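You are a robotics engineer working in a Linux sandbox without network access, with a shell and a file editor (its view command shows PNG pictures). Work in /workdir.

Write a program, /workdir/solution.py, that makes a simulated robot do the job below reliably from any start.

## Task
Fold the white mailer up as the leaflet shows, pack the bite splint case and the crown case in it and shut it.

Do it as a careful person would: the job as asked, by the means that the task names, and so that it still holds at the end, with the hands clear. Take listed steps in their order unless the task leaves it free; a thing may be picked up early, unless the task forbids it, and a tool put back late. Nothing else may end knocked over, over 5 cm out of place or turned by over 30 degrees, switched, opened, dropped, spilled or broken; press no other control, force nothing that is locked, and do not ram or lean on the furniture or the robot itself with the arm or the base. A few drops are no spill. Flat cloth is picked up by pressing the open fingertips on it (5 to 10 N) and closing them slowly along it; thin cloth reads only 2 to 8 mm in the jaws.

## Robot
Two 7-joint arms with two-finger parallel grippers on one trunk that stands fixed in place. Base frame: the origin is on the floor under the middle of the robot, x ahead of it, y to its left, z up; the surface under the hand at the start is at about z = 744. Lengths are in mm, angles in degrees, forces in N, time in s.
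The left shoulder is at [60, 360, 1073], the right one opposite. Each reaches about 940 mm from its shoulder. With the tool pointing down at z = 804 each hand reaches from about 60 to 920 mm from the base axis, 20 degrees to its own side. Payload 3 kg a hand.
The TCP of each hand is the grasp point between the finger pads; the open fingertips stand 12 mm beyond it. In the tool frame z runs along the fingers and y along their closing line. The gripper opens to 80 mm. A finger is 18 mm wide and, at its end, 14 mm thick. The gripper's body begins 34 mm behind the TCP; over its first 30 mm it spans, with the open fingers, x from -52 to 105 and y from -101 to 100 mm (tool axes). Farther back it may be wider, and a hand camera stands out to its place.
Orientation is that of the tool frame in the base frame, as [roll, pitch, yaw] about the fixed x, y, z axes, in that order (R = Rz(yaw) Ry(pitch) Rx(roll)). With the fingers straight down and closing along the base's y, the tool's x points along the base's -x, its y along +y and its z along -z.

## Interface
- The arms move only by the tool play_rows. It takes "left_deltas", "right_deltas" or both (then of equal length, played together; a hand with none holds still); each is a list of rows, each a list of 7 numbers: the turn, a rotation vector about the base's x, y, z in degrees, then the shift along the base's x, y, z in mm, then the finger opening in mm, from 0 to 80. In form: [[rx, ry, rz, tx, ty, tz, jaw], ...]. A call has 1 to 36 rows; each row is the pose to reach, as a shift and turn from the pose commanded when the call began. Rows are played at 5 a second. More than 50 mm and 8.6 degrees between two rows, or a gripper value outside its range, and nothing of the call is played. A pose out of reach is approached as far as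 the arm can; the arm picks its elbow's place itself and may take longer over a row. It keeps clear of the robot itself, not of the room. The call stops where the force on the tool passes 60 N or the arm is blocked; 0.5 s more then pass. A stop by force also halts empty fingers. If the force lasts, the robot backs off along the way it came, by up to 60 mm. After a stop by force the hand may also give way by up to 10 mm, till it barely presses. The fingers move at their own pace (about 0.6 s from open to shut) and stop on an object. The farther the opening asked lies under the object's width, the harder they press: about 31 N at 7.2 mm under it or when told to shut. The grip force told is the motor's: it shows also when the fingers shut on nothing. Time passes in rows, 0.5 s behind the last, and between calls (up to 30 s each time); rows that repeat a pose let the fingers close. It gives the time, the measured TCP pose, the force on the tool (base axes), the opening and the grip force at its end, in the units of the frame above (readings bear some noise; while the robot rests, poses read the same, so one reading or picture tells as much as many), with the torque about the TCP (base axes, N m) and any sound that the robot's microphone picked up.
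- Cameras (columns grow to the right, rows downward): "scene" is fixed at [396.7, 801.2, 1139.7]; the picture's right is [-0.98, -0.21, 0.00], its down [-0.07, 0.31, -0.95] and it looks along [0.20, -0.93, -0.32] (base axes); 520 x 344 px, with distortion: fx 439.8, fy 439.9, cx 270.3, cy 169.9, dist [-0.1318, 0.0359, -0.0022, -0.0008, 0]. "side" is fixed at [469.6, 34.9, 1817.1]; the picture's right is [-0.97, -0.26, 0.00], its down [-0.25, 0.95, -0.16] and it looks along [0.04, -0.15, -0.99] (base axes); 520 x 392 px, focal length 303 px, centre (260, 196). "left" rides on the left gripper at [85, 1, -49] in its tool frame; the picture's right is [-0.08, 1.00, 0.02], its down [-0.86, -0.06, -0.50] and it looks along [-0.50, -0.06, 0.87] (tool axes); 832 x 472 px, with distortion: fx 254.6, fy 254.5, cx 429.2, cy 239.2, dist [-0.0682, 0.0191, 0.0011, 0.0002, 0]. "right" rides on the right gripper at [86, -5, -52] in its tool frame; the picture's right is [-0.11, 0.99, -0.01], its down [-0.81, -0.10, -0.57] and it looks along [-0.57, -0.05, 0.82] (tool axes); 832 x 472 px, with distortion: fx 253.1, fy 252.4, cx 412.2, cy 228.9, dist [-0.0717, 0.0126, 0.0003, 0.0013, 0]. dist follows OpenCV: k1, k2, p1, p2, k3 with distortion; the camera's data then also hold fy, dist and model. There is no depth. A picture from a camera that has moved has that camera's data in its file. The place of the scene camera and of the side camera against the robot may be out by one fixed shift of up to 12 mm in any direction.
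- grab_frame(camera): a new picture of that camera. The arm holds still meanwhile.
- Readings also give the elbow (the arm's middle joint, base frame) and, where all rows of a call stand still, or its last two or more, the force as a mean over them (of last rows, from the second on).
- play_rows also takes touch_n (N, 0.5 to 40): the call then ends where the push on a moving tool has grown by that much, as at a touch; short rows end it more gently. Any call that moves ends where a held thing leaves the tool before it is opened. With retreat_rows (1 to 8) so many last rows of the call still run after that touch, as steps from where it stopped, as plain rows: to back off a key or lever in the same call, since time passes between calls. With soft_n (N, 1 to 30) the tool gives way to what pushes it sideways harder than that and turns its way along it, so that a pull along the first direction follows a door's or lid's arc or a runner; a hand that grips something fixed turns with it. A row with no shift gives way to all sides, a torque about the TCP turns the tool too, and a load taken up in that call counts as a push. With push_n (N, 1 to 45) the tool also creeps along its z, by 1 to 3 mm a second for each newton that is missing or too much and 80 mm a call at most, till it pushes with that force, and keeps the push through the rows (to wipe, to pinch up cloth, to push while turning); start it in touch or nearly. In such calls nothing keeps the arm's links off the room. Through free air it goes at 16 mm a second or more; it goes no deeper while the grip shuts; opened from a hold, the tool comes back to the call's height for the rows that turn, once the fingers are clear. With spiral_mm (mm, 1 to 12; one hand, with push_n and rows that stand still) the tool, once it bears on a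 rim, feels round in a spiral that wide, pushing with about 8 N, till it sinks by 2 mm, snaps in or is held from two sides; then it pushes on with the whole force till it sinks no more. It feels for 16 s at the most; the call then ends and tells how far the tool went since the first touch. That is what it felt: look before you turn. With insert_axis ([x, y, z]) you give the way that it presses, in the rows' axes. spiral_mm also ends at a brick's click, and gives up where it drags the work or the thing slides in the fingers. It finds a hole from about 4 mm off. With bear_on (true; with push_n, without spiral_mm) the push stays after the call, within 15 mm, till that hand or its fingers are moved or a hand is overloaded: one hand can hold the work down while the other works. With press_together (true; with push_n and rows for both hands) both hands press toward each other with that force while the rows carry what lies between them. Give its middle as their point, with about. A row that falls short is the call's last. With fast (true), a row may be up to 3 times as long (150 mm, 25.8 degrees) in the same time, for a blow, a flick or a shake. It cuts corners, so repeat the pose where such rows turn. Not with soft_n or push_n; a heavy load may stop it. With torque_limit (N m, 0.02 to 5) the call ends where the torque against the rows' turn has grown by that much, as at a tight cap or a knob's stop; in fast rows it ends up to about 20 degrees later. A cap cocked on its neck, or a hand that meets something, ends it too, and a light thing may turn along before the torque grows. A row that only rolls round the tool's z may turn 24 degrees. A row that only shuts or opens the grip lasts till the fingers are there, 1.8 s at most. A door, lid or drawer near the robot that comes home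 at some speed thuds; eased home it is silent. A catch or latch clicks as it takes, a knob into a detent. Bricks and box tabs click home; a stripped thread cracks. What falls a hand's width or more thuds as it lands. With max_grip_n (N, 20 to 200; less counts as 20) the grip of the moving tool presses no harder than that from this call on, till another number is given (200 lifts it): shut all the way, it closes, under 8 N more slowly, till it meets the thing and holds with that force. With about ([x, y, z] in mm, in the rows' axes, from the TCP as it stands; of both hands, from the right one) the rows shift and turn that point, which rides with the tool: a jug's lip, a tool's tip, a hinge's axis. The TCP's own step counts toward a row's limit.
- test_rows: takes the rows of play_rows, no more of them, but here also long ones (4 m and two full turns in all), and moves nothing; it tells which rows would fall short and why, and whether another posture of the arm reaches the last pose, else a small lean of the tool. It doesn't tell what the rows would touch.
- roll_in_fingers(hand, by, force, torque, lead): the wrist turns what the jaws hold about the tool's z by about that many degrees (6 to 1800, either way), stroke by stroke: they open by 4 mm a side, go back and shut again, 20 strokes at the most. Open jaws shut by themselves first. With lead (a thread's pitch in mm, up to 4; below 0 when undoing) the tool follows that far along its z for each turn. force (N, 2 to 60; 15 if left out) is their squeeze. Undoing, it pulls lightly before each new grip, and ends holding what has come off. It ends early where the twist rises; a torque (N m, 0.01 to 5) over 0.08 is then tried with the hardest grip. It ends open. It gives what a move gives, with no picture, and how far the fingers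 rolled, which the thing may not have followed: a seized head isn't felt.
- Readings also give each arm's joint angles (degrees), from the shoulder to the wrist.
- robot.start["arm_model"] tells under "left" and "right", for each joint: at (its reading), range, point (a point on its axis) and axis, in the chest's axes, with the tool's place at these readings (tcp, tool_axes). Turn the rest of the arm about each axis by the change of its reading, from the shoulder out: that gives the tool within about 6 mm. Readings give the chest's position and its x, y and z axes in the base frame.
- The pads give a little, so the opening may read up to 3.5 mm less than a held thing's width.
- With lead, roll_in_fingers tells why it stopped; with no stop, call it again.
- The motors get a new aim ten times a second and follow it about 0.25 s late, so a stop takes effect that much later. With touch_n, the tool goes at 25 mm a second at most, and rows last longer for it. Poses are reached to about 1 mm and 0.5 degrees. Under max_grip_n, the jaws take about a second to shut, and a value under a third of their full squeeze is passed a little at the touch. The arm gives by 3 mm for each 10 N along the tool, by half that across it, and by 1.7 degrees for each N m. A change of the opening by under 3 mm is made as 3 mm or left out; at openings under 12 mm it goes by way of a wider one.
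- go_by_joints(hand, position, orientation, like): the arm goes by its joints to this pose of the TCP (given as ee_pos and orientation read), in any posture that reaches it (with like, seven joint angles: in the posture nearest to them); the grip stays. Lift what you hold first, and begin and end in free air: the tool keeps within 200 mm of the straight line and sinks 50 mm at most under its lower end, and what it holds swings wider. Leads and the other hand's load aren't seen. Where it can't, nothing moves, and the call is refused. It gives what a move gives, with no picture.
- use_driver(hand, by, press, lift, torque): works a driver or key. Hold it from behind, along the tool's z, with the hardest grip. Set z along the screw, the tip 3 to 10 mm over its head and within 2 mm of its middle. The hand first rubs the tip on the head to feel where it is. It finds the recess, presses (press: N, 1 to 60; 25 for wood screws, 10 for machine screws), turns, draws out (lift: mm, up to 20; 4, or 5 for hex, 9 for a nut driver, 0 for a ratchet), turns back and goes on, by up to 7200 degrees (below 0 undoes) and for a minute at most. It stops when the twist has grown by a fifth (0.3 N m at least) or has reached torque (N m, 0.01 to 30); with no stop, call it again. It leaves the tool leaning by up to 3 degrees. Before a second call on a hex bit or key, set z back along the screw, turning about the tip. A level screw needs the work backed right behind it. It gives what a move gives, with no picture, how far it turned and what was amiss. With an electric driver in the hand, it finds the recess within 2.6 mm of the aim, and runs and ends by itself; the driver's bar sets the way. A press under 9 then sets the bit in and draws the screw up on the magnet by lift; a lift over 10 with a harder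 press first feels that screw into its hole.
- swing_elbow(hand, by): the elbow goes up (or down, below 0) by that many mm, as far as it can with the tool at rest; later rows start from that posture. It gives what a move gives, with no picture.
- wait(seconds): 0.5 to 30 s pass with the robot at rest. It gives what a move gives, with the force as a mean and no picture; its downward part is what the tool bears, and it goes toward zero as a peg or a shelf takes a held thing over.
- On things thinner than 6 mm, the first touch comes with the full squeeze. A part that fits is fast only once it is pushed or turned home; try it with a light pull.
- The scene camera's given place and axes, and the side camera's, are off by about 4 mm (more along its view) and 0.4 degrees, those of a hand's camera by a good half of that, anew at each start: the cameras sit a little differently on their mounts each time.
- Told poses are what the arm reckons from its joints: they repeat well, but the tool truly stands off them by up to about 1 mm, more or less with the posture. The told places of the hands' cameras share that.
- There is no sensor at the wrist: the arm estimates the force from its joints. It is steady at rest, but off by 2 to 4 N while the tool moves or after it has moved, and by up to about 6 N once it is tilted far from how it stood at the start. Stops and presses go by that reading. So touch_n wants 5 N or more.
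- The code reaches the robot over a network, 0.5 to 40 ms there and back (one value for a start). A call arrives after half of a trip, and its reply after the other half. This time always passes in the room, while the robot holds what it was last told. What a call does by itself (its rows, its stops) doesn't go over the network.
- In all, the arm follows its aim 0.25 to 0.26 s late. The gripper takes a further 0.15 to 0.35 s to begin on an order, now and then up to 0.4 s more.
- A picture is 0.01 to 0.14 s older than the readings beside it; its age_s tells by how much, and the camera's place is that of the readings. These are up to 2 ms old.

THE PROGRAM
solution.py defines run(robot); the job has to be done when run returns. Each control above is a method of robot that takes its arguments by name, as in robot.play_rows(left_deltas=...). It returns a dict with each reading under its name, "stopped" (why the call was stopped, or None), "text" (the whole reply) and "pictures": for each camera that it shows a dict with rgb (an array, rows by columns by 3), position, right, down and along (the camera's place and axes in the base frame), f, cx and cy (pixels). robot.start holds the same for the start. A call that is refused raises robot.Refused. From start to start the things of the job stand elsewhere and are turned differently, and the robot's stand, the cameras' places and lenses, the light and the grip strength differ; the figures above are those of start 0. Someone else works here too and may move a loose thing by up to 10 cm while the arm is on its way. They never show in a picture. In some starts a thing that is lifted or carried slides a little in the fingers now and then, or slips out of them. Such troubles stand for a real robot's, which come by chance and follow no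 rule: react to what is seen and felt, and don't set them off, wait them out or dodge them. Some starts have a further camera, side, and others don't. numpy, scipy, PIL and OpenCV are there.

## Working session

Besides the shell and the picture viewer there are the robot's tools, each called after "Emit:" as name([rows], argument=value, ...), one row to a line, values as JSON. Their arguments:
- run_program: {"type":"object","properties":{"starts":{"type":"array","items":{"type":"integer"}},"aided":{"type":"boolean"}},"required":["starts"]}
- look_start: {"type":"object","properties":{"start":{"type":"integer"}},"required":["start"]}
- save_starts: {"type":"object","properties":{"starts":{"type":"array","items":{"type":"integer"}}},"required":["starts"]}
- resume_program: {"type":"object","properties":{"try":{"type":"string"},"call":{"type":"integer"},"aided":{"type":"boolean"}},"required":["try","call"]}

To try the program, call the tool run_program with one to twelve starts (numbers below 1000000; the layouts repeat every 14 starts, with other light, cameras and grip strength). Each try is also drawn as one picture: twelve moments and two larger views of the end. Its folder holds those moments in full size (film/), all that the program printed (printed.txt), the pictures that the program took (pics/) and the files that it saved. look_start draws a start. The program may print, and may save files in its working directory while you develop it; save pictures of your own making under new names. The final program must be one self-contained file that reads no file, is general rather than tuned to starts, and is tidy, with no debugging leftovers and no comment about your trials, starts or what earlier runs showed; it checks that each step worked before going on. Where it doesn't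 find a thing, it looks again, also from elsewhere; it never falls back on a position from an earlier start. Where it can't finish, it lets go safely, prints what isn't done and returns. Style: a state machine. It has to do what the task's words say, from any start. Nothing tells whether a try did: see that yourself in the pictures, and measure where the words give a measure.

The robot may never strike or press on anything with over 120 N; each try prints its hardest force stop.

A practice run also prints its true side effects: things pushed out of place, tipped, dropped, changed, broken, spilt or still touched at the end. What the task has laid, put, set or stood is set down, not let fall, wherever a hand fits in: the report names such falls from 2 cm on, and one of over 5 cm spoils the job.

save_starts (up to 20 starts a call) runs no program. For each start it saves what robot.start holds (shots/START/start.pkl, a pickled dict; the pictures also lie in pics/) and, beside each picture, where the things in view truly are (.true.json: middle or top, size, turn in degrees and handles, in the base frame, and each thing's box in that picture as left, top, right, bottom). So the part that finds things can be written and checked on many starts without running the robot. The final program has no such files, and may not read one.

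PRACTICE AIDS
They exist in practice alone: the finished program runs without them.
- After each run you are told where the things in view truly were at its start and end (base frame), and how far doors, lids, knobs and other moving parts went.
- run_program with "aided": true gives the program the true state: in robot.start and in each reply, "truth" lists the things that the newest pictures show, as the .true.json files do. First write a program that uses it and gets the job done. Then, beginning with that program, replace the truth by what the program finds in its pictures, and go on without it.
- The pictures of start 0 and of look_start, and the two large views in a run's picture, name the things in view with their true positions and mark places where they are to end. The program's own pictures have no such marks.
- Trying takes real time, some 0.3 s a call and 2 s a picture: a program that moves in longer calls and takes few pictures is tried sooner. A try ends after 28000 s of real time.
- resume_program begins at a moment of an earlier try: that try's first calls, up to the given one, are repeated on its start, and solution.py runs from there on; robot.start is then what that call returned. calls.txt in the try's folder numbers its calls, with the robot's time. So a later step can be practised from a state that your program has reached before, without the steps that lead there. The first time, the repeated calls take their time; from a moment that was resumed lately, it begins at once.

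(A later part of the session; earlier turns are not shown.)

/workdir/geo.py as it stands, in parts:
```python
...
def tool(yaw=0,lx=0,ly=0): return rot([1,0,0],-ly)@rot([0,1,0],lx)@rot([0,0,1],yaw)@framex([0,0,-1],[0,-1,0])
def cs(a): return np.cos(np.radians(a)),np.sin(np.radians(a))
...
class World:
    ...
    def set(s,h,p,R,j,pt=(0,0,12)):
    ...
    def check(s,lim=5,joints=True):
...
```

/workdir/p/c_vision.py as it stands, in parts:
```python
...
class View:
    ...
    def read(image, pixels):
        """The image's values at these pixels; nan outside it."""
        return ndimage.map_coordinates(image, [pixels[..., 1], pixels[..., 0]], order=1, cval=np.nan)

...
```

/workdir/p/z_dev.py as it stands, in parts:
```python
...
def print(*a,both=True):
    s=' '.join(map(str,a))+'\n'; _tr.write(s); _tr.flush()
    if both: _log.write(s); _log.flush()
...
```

```bash
cd /workdir && cat > lg <<'E'
#!/bin/bash
# lg N : logs of the last N runs, short
for d in $(ls -d /workdir/runs/* | sort | tail -${1:-1}); do echo "#### $(basename $d)"; python3 - $d <<'P'
import sys,re
out=''
for l in open(sys.argv[1]+'/log.txt').read().split('\n'):
    l=re.sub(r' [LR][FB]e=9[2-6]','',l).replace('; the commanded pose is now the measured one','').replace('approached as far as the arm can: ','')
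    m=re.match(r'  look \d+ moved (\S+),(\S+) (\S+) L (\d+) (?:@(\S+),(\S+),\S+ y(\S+))?(.*)',l)
    if m and max(abs(float(m[1])),abs(float(m[2])))<6 and (not m[5] or max(abs(float(m[5])),abs(float(m[6])))<1.7 and abs(float(m[7]))<1.1) and not m[8].strip(): out+=f' .{m[4]}'; continue
    if l.startswith('== arrange'): continue
    if l.startswith('=='): out+=' ['+l[3:].replace('call ','')+']'
    else: out+='\n'+l[:210]
print(out)
P
done
E
./lg 2
```

```text
#### 041_start3
 [survey 0 t0]
  case bite  err -1.6,-7.0 y-0 -3.2,0.7
  case crown err -7.0,0.3 y-2 -3.2,-6.2
  plan 102 590,30,739 from 574,276,739 -147 @-4.6,1.8,-3.8 y0.4 {'crown': '776,-176'}
  case crown err -5.3,1.5 y0 -2.3,-4.4
arrange: the jaws missed the crown case
  plan 102 590,30,739 from 574,276,739 -147 @-4.6,1.8,-3.8 y0.4 {'crown': '776,-176'} [survey 26 t48]
  case bite  err -1.7,-7.4 y-1 -3.8,0.7
  case crown err -6.8,1.9 y-5 -2.8,-6.1
  plan 82 590,30,739 from 574,276,739 -147 @-4.6,1.6,-3.8 y0.3 {} [survey 42 t85]
  plan 30 590,30,735 from 587,31,735 -90 @1.4,4.2,0.5 y0.1 {} [calibrate 48 t90] [crease_ears 68 t132] .1450 .1490 .1600 .1705 .1900
  measure left back ear 107.0 94.9 [raise_front_wall 139 t328] .975
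  look 155 moved 0.2,86.1 0.0 L 770 @0.8,0.9,0.4 y0.0
raise front wall: the front wall has fallen back [raise_front_wall 155 t362] .980
  look 171 moved 0.3,86.2 0.1 L 770 @0.6,0.6,0.4 y-0.0
raise front wall: the front wall has fallen back [raise_front_wall 171 t398] .970
  look 187 moved 3.3,76.2 -1.4 L 780 @0.4,1.2,0.4 y0.3 F=4
raise front wall: the front wall has fallen back [raise_front_wall 187 t433]
  look 190 moved 0.1,-0.1 0.1 L 980 @0.4,1.1,0.4 y0.3 F=4
  NOTE 196 crank:961 left hand out of reach, row 28 (row 28: the arm is stretched; short by 3.0 mm and 0.0 degrees)
  look 203 moved -1.0,65.9 0.7 L 475 @0.8,0.3,8.4 y-0.5 TILT9 F=9
  measure front wall 0.0 8.6
  measure back wall 21.0 0.2
raise front wall: the front wall has fallen back [raise_front_wall 203 t470]
  look 206 moved 0.2,-0.9 0.0 L 580 @0.7,0.9,8.4 y-0.5 TILT9 F=9
  measure front wall 0.0 8.6
  measure back wall 63.0 0.2
  NOTE 212 crank:961 left hand out of reach, row 15 (row 15: the arm is stretched; short by 0.0 mm and 0.0 degrees)
  look 219 moved 0.5,36.5 -0.4 L 515 @0.2,1.1,5.4 y-0.0 TILT5 F=26 B=3
  measure front wall 19.0 25.5
  measure back wall 66.0 2.7
raise front wall: the front wall has fallen back
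Not done: the step 'raise front wall' and all that follows it. The mailer is not packed and shut.
END t502 F=26 B=3 bite  -506,-137,10 y-13 crown 206,92,9 y-4

#### 041_start5
 [survey 0 t0]
  plan 151 590,30,750 from 613,45,750 -156 @-0.8,0.6,-1.0 y-0.4 {} [survey 16 t32]
  plan 30 590,30,749 from 593,29,749 -90 @-1.0,-0.8,-0.4 y-0.1 {} [calibrate 22 t38] [crease_ears 42 t80] .1520 .1655 .1760 .1885 .2010
  measure left back ear 103.0 96.2
  measure right back ear 99.0 93.1 [raise_front_wall 113 t278] .950
  look 129 moved 1.4,1.5 -1.5 L 905 @0.2,0.4,0.1 y0.1 F=53 [raise_back_wall 129 t312] [roll_first_side 144 t354]
  look 146 moved 3.2,3.4 4.4 L 380 @0.1,0.0,0.1 y0.6 F=49 B=43 RFe=82 LBe=86
  NOTE 155 roll_over:1080 stopped in row 9 (right hand): the force on the tool passed its limit at 60 N (the readings are from after the stop)
roll first side: stopped in row 9 (right hand): the force on the tool passed its limit at 60 N (the readings are from after the stop) [roll_first_side 161 t395]
  look 163 moved 11.7,4.1 0.6 L 320 @-4.4,0.7,0.1 y0.0 F=49 B=43 RFe=82 LBe=86 Li=16
  NOTE 190 press_tabs_home:1101 stopped in row 4 (left hand): the held thing left the tool
  look 194 moved 0.0,0.0 0.0 L 0 @-52.4,-133.0,35.1 y-29.0 TILT37 F=49 B=38 LFe=88 RFe=82 LBe=86 Lt=5 Li=35
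roll first side: the mailer is not where it was [roll_first_side 194 t470]
  look 196 moved 0.0,0.0 0.0 L 0 @-52.4,-133.0,35.1 y-29.0 TILT37 F=49 B=38 LFe=88 RFe=82 LBe=86 Lt=5 Li=35
roll first side: the mailer is not where it was [roll_first_side 196 t472]
  look 198 moved 0.0,0.0 0.0 L 0 @-52.4,-133.0,35.1 y-29.0 TILT37 F=49 B=38 LFe=88 RFe=82 LBe=86 Lt=5 Li=35
roll first side: the mailer is not where it was [roll_first_side 198 t474]
  look 200 moved 0.0,0.0 0.0 L 0 @-52.4,-133.0,35.1 y-29.0 TILT37 F=49 B=38 LFe=88 RFe=82 LBe=86 Lt=5 Li=35
roll first side: the mailer is not where it was
Not done: the step 'roll first side' and all that follows it. The mailer is not packed and shut.
END t475 F=49 B=38 LFe=88 RFe=82 LBe=86 Lt=5 Li=35 bite  375,-18,11 y-13 crown -317,94,10 y-24
```

```bash
cd /workdir && ./tr 140 150 041_start3; echo; ./tr 130 146 041_start5; echo; ./tr 7 26 041_start3 | cut -c1-120; grep -h "finger_force\|width" runs/041_start3/calls.txt | head -3; grep -E "crease_ear:93[5-9]" runs/041_start[35]/trace.txt | head -0
```

```text
  140 go_home:714 |l -140.4,-29.5,270.3 F 1,0,0 w23.9 e350,1385 |r 140.5,-29.8,270.2 F 1,0,1 w0.0 e397,1359 | @-0.1,1.2,0.4 y0.1
  look 142 moved -0.3,0.1 0.0 L 975 @0.2,1.1,0.4 y0.1
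  measure front wall 2.0 0.0
  measure back wall 0.0 -0.0
  143 crank:954 |l -84.5,-93.2,78.6 F 2,-0,2 w30.0 e341,1339 | @0.1,1.0,0.4 y0.1
  144 crank:955 |l -84.7,-93.1,34.4 F 1,-1,2 w30.0 e397,1290 | @0.1,1.0,0.4 y0.1
  145 crank:956 |l -84.8,-93.1,34.4 F 1,-1,2 w2.9 e397,1290 | @0.1,1.0,0.4 y0.1
  146 crank:957 |l -84.8,-93.1,34.4 F 1,-1,2 w2.9 e397,1290 |r 140.5,-29.7,270.0 F -0,0,1 w0.0 e397,1359 | @0.1,1.0,0.4 y0.1
  147 crank:960 |l -84.4,-79.8,43.4 F 4,-0,3 w2.9 e419,1278 | F=16 @0.1,4.0,0.4 y0.1
  148 crank:961 |l -82.9,-17.9,22.9 F 0,-8,30 w2.9 e405,1162 | @3.0,83.0,0.4 y0.1
  149 crank:962 |l -82.9,-17.3,20.3 F 1,-5,24 w2.9 e404,1161 |r 140.5,-30.2,270.3 F 1,0,2 w0.0 e397,1359 | @3.0,83.0,0.4 y0.1
  150 raise_front_wall:982 |l -83.9,-53.5,20.2 F 1,5,22 w2.9 e420,1180 | @1.0,47.0,0.4 y0.1

  130 raise_back_wall:999 |r 230.2,-40.4,199.9 F -2,0,-1 w0.0 e312,1391 | F=53 @0.3,0.3,0.1 y0.1
  131 crank:954 |l -83.8,91.1,80.5 F -1,0,0 w29.8 e290,1089 | F=53 @0.3,0.3,0.1 y0.1
  132 crank:955 |l -84.3,91.1,35.2 F -0,2,-2 w29.8 e281,1059 | F=53 @0.3,0.3,0.1 y0.1
  133 crank:956 |l -84.6,91.0,35.1 F -2,1,-0 w2.8 e282,1061 | F=53 @0.4,-0.7,0.1 y0.1
  134 crank:957 |l -84.6,91.1,35.1 F -2,1,-0 w2.8 e282,1060 |r 230.3,-40.1,200.0 F -0,0,-0 w0.0 e312,1391 | F=53 @0.4,-0.7,0.1 y0.1
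  135 crank:960 |l -84.4,77.5,43.9 F -1,3,0 w2.8 e379,1178 | F=52 B=18 @0.5,-2.7,0.1 y0.1
  136 crank:961 |l -84.3,15.1,29.4 F -2,3,16 w2.8 e381,1278 | F=52 B=88 lid=-3 @0.5,-4.7,0.1 y0.1
  137 crank:962 |l -84.2,14.3,28.5 F -2,2,15 w2.8 e381,1277 |r 230.2,-40.4,200.2 F -1,1,-1 w0.0 e312,1391 | F=52 lid=-5 @0.5,-4.7,0.1 y0.1
  138 raise_back_wall:1001 |l -84.2,14.1,28.4 F -2,2,15 w2.8 e381,1277 |r 83.9,-36.4,118.9 F -0,-1,-0 w0.0 e352,1340 | F=52 lid=-6 @0.5,-4.7,0.1 y0.1
  139 raise_back_wall:1002 |l -84.2,14.1,28.3 F -2,1,16 w2.8 e381,1277 |r 83.5,-36.5,76.4 F -0,-0,2 w0.0 e346,1319 | F=52 @0.5,-4.7,0.1 y0.1
  NOTE 140 raise_back_wall:1003 stopped in row 10 (right hand): the force on the tool changed by as much as was asked; the commanded pose now lies on the row's line, as far along as the tool
  140 raise_back_wall:1003 |r 83.4,-34.9,68.1 F -1,1,3 w0.0 e344,1314 | F=53 @0.5,-4.7,0.1 y0.1
  141 raise_back_wall:1005 |r 72.3,-2.7,4.0 F 3,-13,20 w0.0 e324,1262 | F=49 Lw=-3 RFe=82 LBe=86 RBe=101 @3.3,2.4,0.1 y5.1
  142 raise_back_wall:1006 |r 72.4,-2.6,3.9 F 3,-11,20 w0.0 e324,1262 | F=49 Lw=-3 RFe=82 LBe=86 RBe=101 @3.3,2.4,0.1 y5.1
  143 let_ear_go:966 |l -85.8,14.2,29.2 F 1,-0,0 w16.0 e381,1278 |r 72.3,-1.9,3.9 F 2,-10,20 w0.0 e324,1261 | F=49 B=43 RFe=82 LBe=86 @3.2,3.4,0.1 y5.1
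  144 let_ear_go:967 |l -84.3,13.8,118.5 F 1,-0,-1 w16.0 e389,1327 |r 72.2,-1.8,3.9 F 1,-10,19 w0.0 e325,1261 | F=49 B=43 RFe=82 LBe=86 @3.2,3.4,0.1 y5.1
== roll_first_side call 144 t354
  145 go_home:714 |l -140.1,-30.7,273.5 F -1,-0,-1 w16.0 e476,1353 |r 72.1,-1.7,3.9 F 2,-10,20 w0.0 e325,1261 | F=49 B=43 RFe=82 LBe=86 @3.2,3.4,0.1 y5.1
  look 146 moved 3.2,3.4 4.4 L 380 @0.1,0.0,0.1 y0.6 F=49 B=43 RFe=82 LBe=86

  7 pick:783 |r -28.2,412.2,104.4 F -0,2,1 w80.0 e272,1155 |  @-4.6,1.8,-3.8 y0.4
  case crown err -5.3,1.5 y0 -2.3,-4.4
  9 pick:791 |r -30.0,411.8,35.2 F -1,2,1 w80.0 e268,1113 |  @-4.6,1.8,-3.8 y0.4
  10 pick:792 |r -29.5,411.8,9.5 F -0,1,2 w80.0 e265,1093 |  @-4.6,1.8,-3.8 y0.4
  11 pick:794 |r -29.5,411.8,9.7 F -0,0,2 w0.0 e265,1093 |  @-4.6,1.8,-3.8 y0.4
arrange: the jaws missed the crown case
  12 withdraw:758 |r -29.5,411.8,9.7 F -0,1,2 w10.1 e265,1093 |  @-4.6,1.8,-3.8 y0.4
  13 withdraw:759 |r -10.9,408.2,98.1 F -0,0,1 w10.1 e285,1179 |  @-4.6,1.8,-3.8 y0.4
  14 withdraw:760 |r -10.8,408.5,264.2 F -1,1,1 w10.1 e289,1240 |  @-4.6,1.8,-3.8 y0.4
== arrange call 14 t31
  plan 102 590,30,739 from 574,276,739 -147 @-4.6,1.8,-3.8 y0.4 {'crown': '776,-176'}
  15 pick:783 |r -30.5,412.4,104.1 F 1,1,0 w80.0 e276,1153 |  @-4.6,1.8,-3.8 y0.4
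  case crown err -1.2,3.8 y0 -3.9,-7.2
  17 pick:783 |r 45.2,440.9,102.8 F 1,2,-0 w80.0 e304,1197 |  @-4.6,1.8,-3.8 y0.4
  case crown err -4.1,2.0 y-1 -2.5,-3.5
  19 pick:791 |r 48.1,441.6,33.4 F -1,1,0 w80.0 e300,1163 |  @-4.6,1.8,-3.8 y0.4
  20 pick:792 |r 48.6,441.4,8.3 F -1,2,0 w80.0 e298,1147 |  @-4.6,1.8,-3.8 y0.4
  21 pick:794 |r 48.8,441.5,8.2 F -1,1,0 w44.9 e298,1147 |  @-4.6,1.8,-3.8 y0.4
  22 pick:798 |r 48.8,441.5,35.8 F 0,0,-1 w44.9 e300,1165 |  @-4.6,1.8,-3.8 y0.4
  23 park:811 |r 74.1,488.9,36.5 F -0,-0,-1 w44.9 e329,1177 |  @-4.6,1.8,-3.8 y0.4
  24 park:812 |r 73.5,489.2,8.1 F -0,0,2 w44.9 e326,1158 |  @-4.6,1.8,-3.8 y0.4
  25 release:805 |r 73.4,489.5,8.0 F 0,-1,1 w60.9 e326,1158 |  @-4.6,1.8,-3.8 y0.4
  26 park:814 |r 73.3,489.8,177.5 F 1,1,-1 w60.9 e331,1242 |  @-4.6,1.8,-3.8 y0.4
== survey call 26 t48
```

```bash
cd /workdir && cat > t.py <<'E'
from geo import *
for y0,B,F,s in((0,'right','left',1),(-100,'right','left',1),(30,'left','right',-1),(100,'left','right',-1),(100,'right','left',1)):
    w=World((590,y0,740),-90); print(y0,B)
    for tf,tb in((0,0),(30,30),(58,58),(90,58)):
        w.A=dict(F=tf,B=tb,LFe=90,RFe=90,LBe=90,RBe=90)
        for h,sg,k,t,tl in((B,s,1,tb,max(0,20-tb)),(F,-s,-1,tf,max(15,28-tf))):
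            c,n=cs(t); w.set(h,[sg*85,k*(56.5+41*(c-n)),1.5+41*(c+n)],tool(0,0,k*tl),3,(0,0,3))
        a,b=w.S['left'],w.S['right']; d=(np.linalg.norm(a[:,None,:3]-b[None,:,:3],axis=2)-a[:,None,3]-b[None,:,3]).min()
        print('  ',tf,tb,round(d),[x for x in w.check(6,False).split('; ') if x and 'tip' not in x and 'fin' not in x])
w=World((590,0,740),-90)
for s,h,g in((1,'right','left'),(-1,'left','right')):
  for y in(-84,84):
    w.set(g,[-s*45,y*1.05,3],tool(-s*90,-s*18),24,(9,0,12)); o=[]
    for x,z,R,pt in((131,0,tool(0),(0,14*s,12)),(116,36,tool(0,15*s),(0,14*s,12)),(53,16,tool(s*90,s*20),(-9,0,12))):
        w.set(h,[s*x,y,z],R,0,pt); a,b=w.S['left'],w.S['right']; o.append(round((np.linalg.norm(a[:,None,:3]-b[None,:,:3],axis=2)-a[:,None,3]-b[None,:,3]).min()))
    print(h,y,o)
E
python3 t.py; grep -E "crease_ear:9(2[0-9]|3[0-2])" runs/041_start3/trace.txt | grep -o "crease_ear:[0-9]*\| e[0-9,]*" | paste -sd' ' | cut -c1-700
```

```text
0 right
   0 0 175 []
   30 30 62 []
   58 58 43 []
   90 58 41 []
-100 right
   0 0 126 []
   30 30 52 []
   58 58 27 ['ARMS 27']
   90 58 24 ['ARMS 24']
30 left
   0 0 160 []
   30 30 126 []
   58 58 105 []
   90 58 101 []
100 left
   0 0 195 []
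   30 30 117 []
   58 58 95 []
   90 58 91 []
100 right
   0 0 191 []
   30 30 73 []
   58 58 58 []
   90 58 57 []
right -84 [120, 114, 76]
right 84 [106, 121, 74]
left -84 [113, 102, 69]
left 84 [106, 117, 71]
crease_ear:925  e303,1358  e352,1337 crease_ear:926  e275,1321  e288,1278 crease_ear:928  e285,1270 crease_ear:929  e282,1268 crease_ear:931  e267,1309  e282,1268 crease_ear:932  e265,1309  e283,1269 crease_ear:925  e377,1346  e323,1348 crease_ear:926  e324,1291  e299,1307 crease_ear:928  e321,1282 crease_ear:929  e318,1281 crease_ear:931  e318,1281  e291,1297 crease_ear:932  e319,1281  e289,1296 crease_ear:925  e359,1282  e428,1213 crease_ear:926  e342,1241  e360,1153 crease_ear:928  e358,1146 crease_ear:929  e353,1142 crease_ear:931  e337,1231  e353,1142 crease_ear:932  e335,1230  e353,1142 crease_ear:925  e451,1231  e368,1258 crease_ear:926  e392,1176  e346,1216 crease_ear:928  e390,1169 
```

```bash
cd /workdir && wc -l p/*.py && cat p/a_head.py p/b_model.py
```

```text
   64 p/a_head.py
   87 p/b_model.py
  238 p/c_vision.py
  116 p/d_plan.py
  138 p/e_arms.py
  618 p/f_job.py
   85 p/z_dev.py
 1346 total
"""Fold the white mailer, pack the bite splint case and the crown case in it, and shut it.

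A state machine (class Job) works through the leaflet's steps with both hands. The hand
cameras find the mailer and the cases anew before each step and check the step afterwards.
Card springs back, so a flap that has to stay up by itself is bent well past its place and
held there until the crease has set.

Units are mm, degrees, N and s. The mailer's frame has its origin on the table under the
middle of the floor panel, y toward the lid and z up.
"""
from collections import Counter, namedtuple
from itertools import product

import cv2
import numpy as np
from scipy import ndimage
from scipy.optimize import least_squares
from scipy.spatial import ConvexHull
from scipy.spatial.transform import Rotation

HANDS = ("left", "right")
OTHER = {"left": "right", "right": "left"}
SIDE = {"left": -1, "right": 1}  # sign of the mailer's x on that hand's side
CASES = ("bite splint case", "crown case")
X, Y, Z = np.eye(3)


class Trouble(Exception):
    """A step did not go as planned."""


# ---------------------------------------------------------------- geometry

def cos_sin(degrees):
    return np.cos(np.radians(degrees)), np.sin(np.radians(degrees))


def wrap(degrees, period=360):
    return (degrees + period / 2) % period - period / 2


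def bearing(vector):
    return np.degrees(np.arctan2(vector[1], vector[0]))


def unit(vectors):
    return vectors / np.maximum(np.linalg.norm(vectors, axis=-1, keepdims=True), 1e-9)


def turn(axis, degrees):
    return Rotation.from_rotvec(np.multiply(axis, degrees), degrees=True).as_matrix()


def grid(xs, ys, z):
    """Points of a level grid, as an array of len(xs) by len(ys) by 3."""
    return np.stack(np.meshgrid(xs, ys, [float(z)], indexing="ij"), axis=-1)[:, :, 0]


def outside_by(points, outline):
    """How far each point lies outside the convex hull of outline, seen from above."""
    sides = ConvexHull(np.asarray(outline)[:, :2]).equations
    return (np.asarray(points)[..., :2] @ sides[:, :2].T + sides[:, 2]).max(axis=-1)


# ---------------------------------------------------------------- the mailer

CARD = 3.0  # thickness; the creases lie in the card's middle plane


def cutting_pattern():
    """name: (parent panel, point on the crease, crease direction, corners when flat)."""
    def both_halves(half):
        return half + [(-x, y) for x, y in reversed(half)]

    panels = {
        "floor": (None, None, None, both_halves([(88.3, -56.5), (88.3, 56.5)])),
        "front wall": ("floor", (0, -56.5), -X, both_halves([(85, -119.3), (85, -56.5)])),
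        "back wall": ("floor", (0, 56.5), X, both_halves([(85, 56.5), (85, 119.3)])),
        "lid": ("back wall", (0, 119.3), X, both_halves([(77, 119.3), (77, 229.1)])),
        "tuck flap": ("lid", (0, 229.1), X, both_halves([(71.5, 229.1), (71.5, 266), (65.5, 278.5), (53, 284.5)])),
    }
    ear = [(85, 59.5), (136, 59.5), (136, 102), (112, 116), (85, 118)]
    wing = [(77, 121.5), (95, 127.5), (114, 145), (129.5, 168), (129.5, 203), (77, 222)]
    tabbed = [(158.2, -53), (218.5, -50.5), (218.5, -40), (221.2, -39), (221.2, -20), (218.5, -19)]
    for hand, s in SIDE.items():
        for name, parent, corners in (
                ("outer wall", "floor", [(88.3, -57), (151.3, -57), (151.3, 57), (88.3, 57)]),
                ("wall top", f"{hand} outer wall", [(151.3, -53), (158.2, -53), (158.2, 53), (151.3, 53)]),
                ("inner wall", f"{hand} wall top", tabbed + [(x, -y) for x, y in reversed(tabbed)]),
                ("front ear", "front wall", [(x, -y) for x, y in reversed(ear)]),
                ("back ear", "back wall", ear),
                ("wing", "lid", wing)):
            panels[f"{hand} {name}"] = (parent, (s * corners[0][0], 0), -s * Y,
                                        [(s * x, y) for x, y in corners][::s])
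    return panels


PANELS = cutting_pattern()
BLANK = np.array([(x, y, 0) for *_, corners in PANELS.values() for x, y in corners])


class Mailer:
    """Where the mailer is believed to be, and how far each crease is bent."""

    def __init__(self, origin, yaw, angles=()):
        self.origin, self.yaw, self.angles = np.array(origin, float), yaw, dict(angles)

    @property
    def axes(self):
        return turn(Z, self.yaw)

    def to_base(self, points):
        return self.origin + np.asarray(points, float) @ self.axes.T

    def from_base(self, points):
        return (points - self.origin) @ self.axes

    def bent(self, panel, angle):
        return Mailer(self.origin, self.yaw, {**self.angles, panel: angle})

    def lies_flat(self, panel):
        return panel == "floor" or not self.angles.get(panel) and self.lies_flat(PANELS[panel][0])

    def folded(self, panel, flat_points, z=CARD / 2):
        """Carry points of the flat pattern along with their panel; gives the mailer's frame."""
        points = np.column_stack([flat_points, np.full(len(flat_points), z)])
        while panel != "floor":
            parent, crease, direction, _ = PANELS[panel]
            pivot = np.array([*crease, CARD / 2])
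            points = pivot + (points - pivot) @ turn(direction, self.angles.get(panel, 0)).T
            panel = parent
        return points

    def slabs(self):
        """The corners of both faces of every panel, in the base frame."""
        return [self.to_base(np.vstack([self.folded(panel, corners, z) for z in (0, CARD)]))
                for panel, (*_, corners) in PANELS.items()]

    def rims(self, panels, spacing, out=0.0, along=0.0, z=CARD / 2):
        """Points spaced along the panels' edges, moved out of the panel and along the edge."""
        points = []
        for panel in panels:
            corners, flat = np.array(PANELS[panel][3]), []
            for a, b in zip(corners, np.roll(corners, -1, axis=0)):
                count, way = round(np.linalg.norm(b - a) / spacing), unit(b - a)
                shift = along * way + out * np.array([way[1], -way[0]])
                flat += [a + (b - a) * (k + 0.5) / count + shift for k in range(count)]
            points.append(self.folded(panel, np.reshape(flat, (-1, 2)), z))
        return np.vstack(points)
```

```bash
cd /workdir && cat p/e_arms.py
```

```text
# ---------------------------------------------------------------- moving

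Waypoint = namedtuple("Waypoint", "place axes jaw", defaults=(None, None, None))  # None: as it is
STAY = Waypoint()
TIP = (0, 0, 12)  # between the fingertips, in the tool's frame
FINGERS_DOWN = np.array([[0, -1, 0], [-1, 0, 0], [0, 0, -1]])  # in the mailer's frame, camera at the front
ELBOW_UP = [10, -1.5, 2, 139, 0, 42.5, -33]


def poser(frame, hand):
    """A maker of waypoints in the mailer's frame. They are written for the right hand and mirrored for the left.

    The tool's point goes to x, y, z. The hand spins about the vertical, then its wrist leans
    outward and tilts toward the lid.
    """
    s = SIDE[hand]

    def at(x, y, z, jaw=None, spin=0, lean=0, tilt=0, point=TIP):
        axes = frame.axes @ turn(X, -tilt) @ turn(Y, s * lean) @ turn(Z, s * spin) @ FINGERS_DOWN
        return Waypoint(frame.to_base([s * x, y, z]) - axes @ np.multiply(point, [1, s, 1]), axes, jaw)

    return at


class Arms:
    """Plays waypoints as rows and keeps track of what the arms were last told."""

    def __init__(self, robot):
        self.robot, self.reading, self.clicks, self.carrying = robot, robot.start, 0, None
        self.told = {hand: Waypoint(*self.pose(hand), np.clip(self.width(hand), 0, 80)) for hand in HANDS}

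    def call(self, control, **arguments):
        try:
            reply = getattr(self.robot, control)(**arguments)
        except self.robot.Refused as refusal:
            raise Trouble(f"the robot refused: {refusal}") from refusal
        if "left_ee_pos" in reply:
            self.reading = reply
        self.clicks += str(reply.get("heard")).count("click")
        return reply

    def pose(self, hand):
        return (np.array(self.reading[f"{hand}_ee_pos"], float),
                Rotation.from_euler("xyz", self.reading[f"{hand}_orientation"], degrees=True).as_matrix())

    def tip(self, hand):
        place, axes = self.pose(hand)
        return place + axes @ TIP

    def width(self, hand):
        return self.reading[f"{hand}_width"]

    def force(self, hand):
        return np.array(self.reading[f"{hand}_contact_force"], float)

    def take_over(self, hand, loaded=False):
        """Go on from the measured pose; a loaded arm was told to be farther in than it is."""
        place, axes = self.pose(hand)
        if loaded:
            place -= axes @ (self.force(hand) @ axes * [0.17, 0.17, 0.33])
        self.told[hand] = Waypoint(place, axes, self.told[hand].jaw)

    def rows(self, hand, waypoints, step, swing):
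        """Split the way into rows. In long steps the jaws go at once, in short ones along with the hand."""
        rows, last = [], self.told[hand]
        for waypoint in waypoints:
            goal = Waypoint(*(old if new is None else new for old, new in zip(last, waypoint)))
            twist = Rotation.from_matrix(goal.axes @ last.axes.T).as_rotvec(degrees=True)
            count = int(np.ceil(max(1, np.linalg.norm(goal.place - last.place) / step, np.linalg.norm(twist) / swing)))
            rows += [Waypoint(last.place + (goal.place - last.place) * part, turn(twist, part) @ last.axes,
                              goal.jaw if step > 8 else last.jaw + (goal.jaw - last.jaw) * part)
                     for part in np.arange(1, count + 1) / count]
            last = goal
        return rows

    def delta(self, hand, row):
        twist = Rotation.from_matrix(row.axes @ self.told[hand].axes.T).as_rotvec(degrees=True)
        return [float(value) for value in (*twist, *(row.place - self.told[hand].place), np.clip(row.jaw, 0, 80))]

    def move_together(self, ways, step=40, swing=8, **options):
        """Move the hands along their waypoints. Tells whether a touch that was asked for ended it."""
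        rows = {hand: self.rows(hand, waypoints, step, swing) for hand, waypoints in ways.items()}
        count, done = max(map(len, rows.values())), 0
        rows = {hand: way + way[-1:] * (count - len(way)) for hand, way in rows.items()}
        while done < count:
            deltas = {f"{hand}_deltas": [self.delta(hand, row) for row in way[done:done + 36]]
                      for hand, way in rows.items()}
            reply = self.call("play_rows", **deltas, **options)
            reason = reply["stopped"]
            if reason:
                for hand in rows:
                    self.take_over(hand)
                if "held thing left" in reason and not self.carrying:  # card that slid out of a pinch
                    done = min(done + int(reason.split("row ")[1].split()[0]), count - 1)
                    return self.move_together({hand: way[done:] for hand, way in rows.items()}, **options)
                if "touch_n" in options and "held thing left" not in reason:
                    return True
                raise Trouble(reason)
            done = min(done + 36, count)
            self.told.update({hand: way[done - 1] for hand, way in rows.items()})
            for hand, way in rows.items():
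                if "push_n" in options:
                    self.take_over(hand, loaded=True)
                elif f"{hand} hand out of reach" in reply["text"]:
                    self.take_over(hand)
                    if np.linalg.norm(self.told[hand].place - way[done - 1].place) > 6:
                        raise Trouble(f"the {hand} arm does not get there")
        return False

    def move(self, hand, *waypoints, **options):
        return self.move_together({hand: waypoints}, **options)

    def shift(self, hand, by, **options):
        return self.move(hand, Waypoint(self.told[hand].place + by), **options)

    def jaws(self, hand, opening, **options):
        self.move(hand, Waypoint(jaw=opening), **options)

    def push(self, hand, newtons, rows=5, **options):
        self.move(hand, *[STAY] * rows, push_n=newtons, **options)

    def ease_off(self, hand, by=20):
        """End a push by rising slowly."""
        self.take_over(hand, loaded=True)
        self.shift(hand, by * Z, step=3)
        self.take_over(hand)

    def wait(self, seconds):
        self.call("wait", seconds=seconds)

    def raise_elbow(self, hand):
        place, axes, _ = self.told[hand]
        self.call("go_by_joints", hand=hand, position=place.tolist(), like=ELBOW_UP,
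                  orientation=Rotation.from_matrix(axes).as_euler("xyz", degrees=True).tolist())
        self.wait(0.5)
        self.take_over(hand)
```

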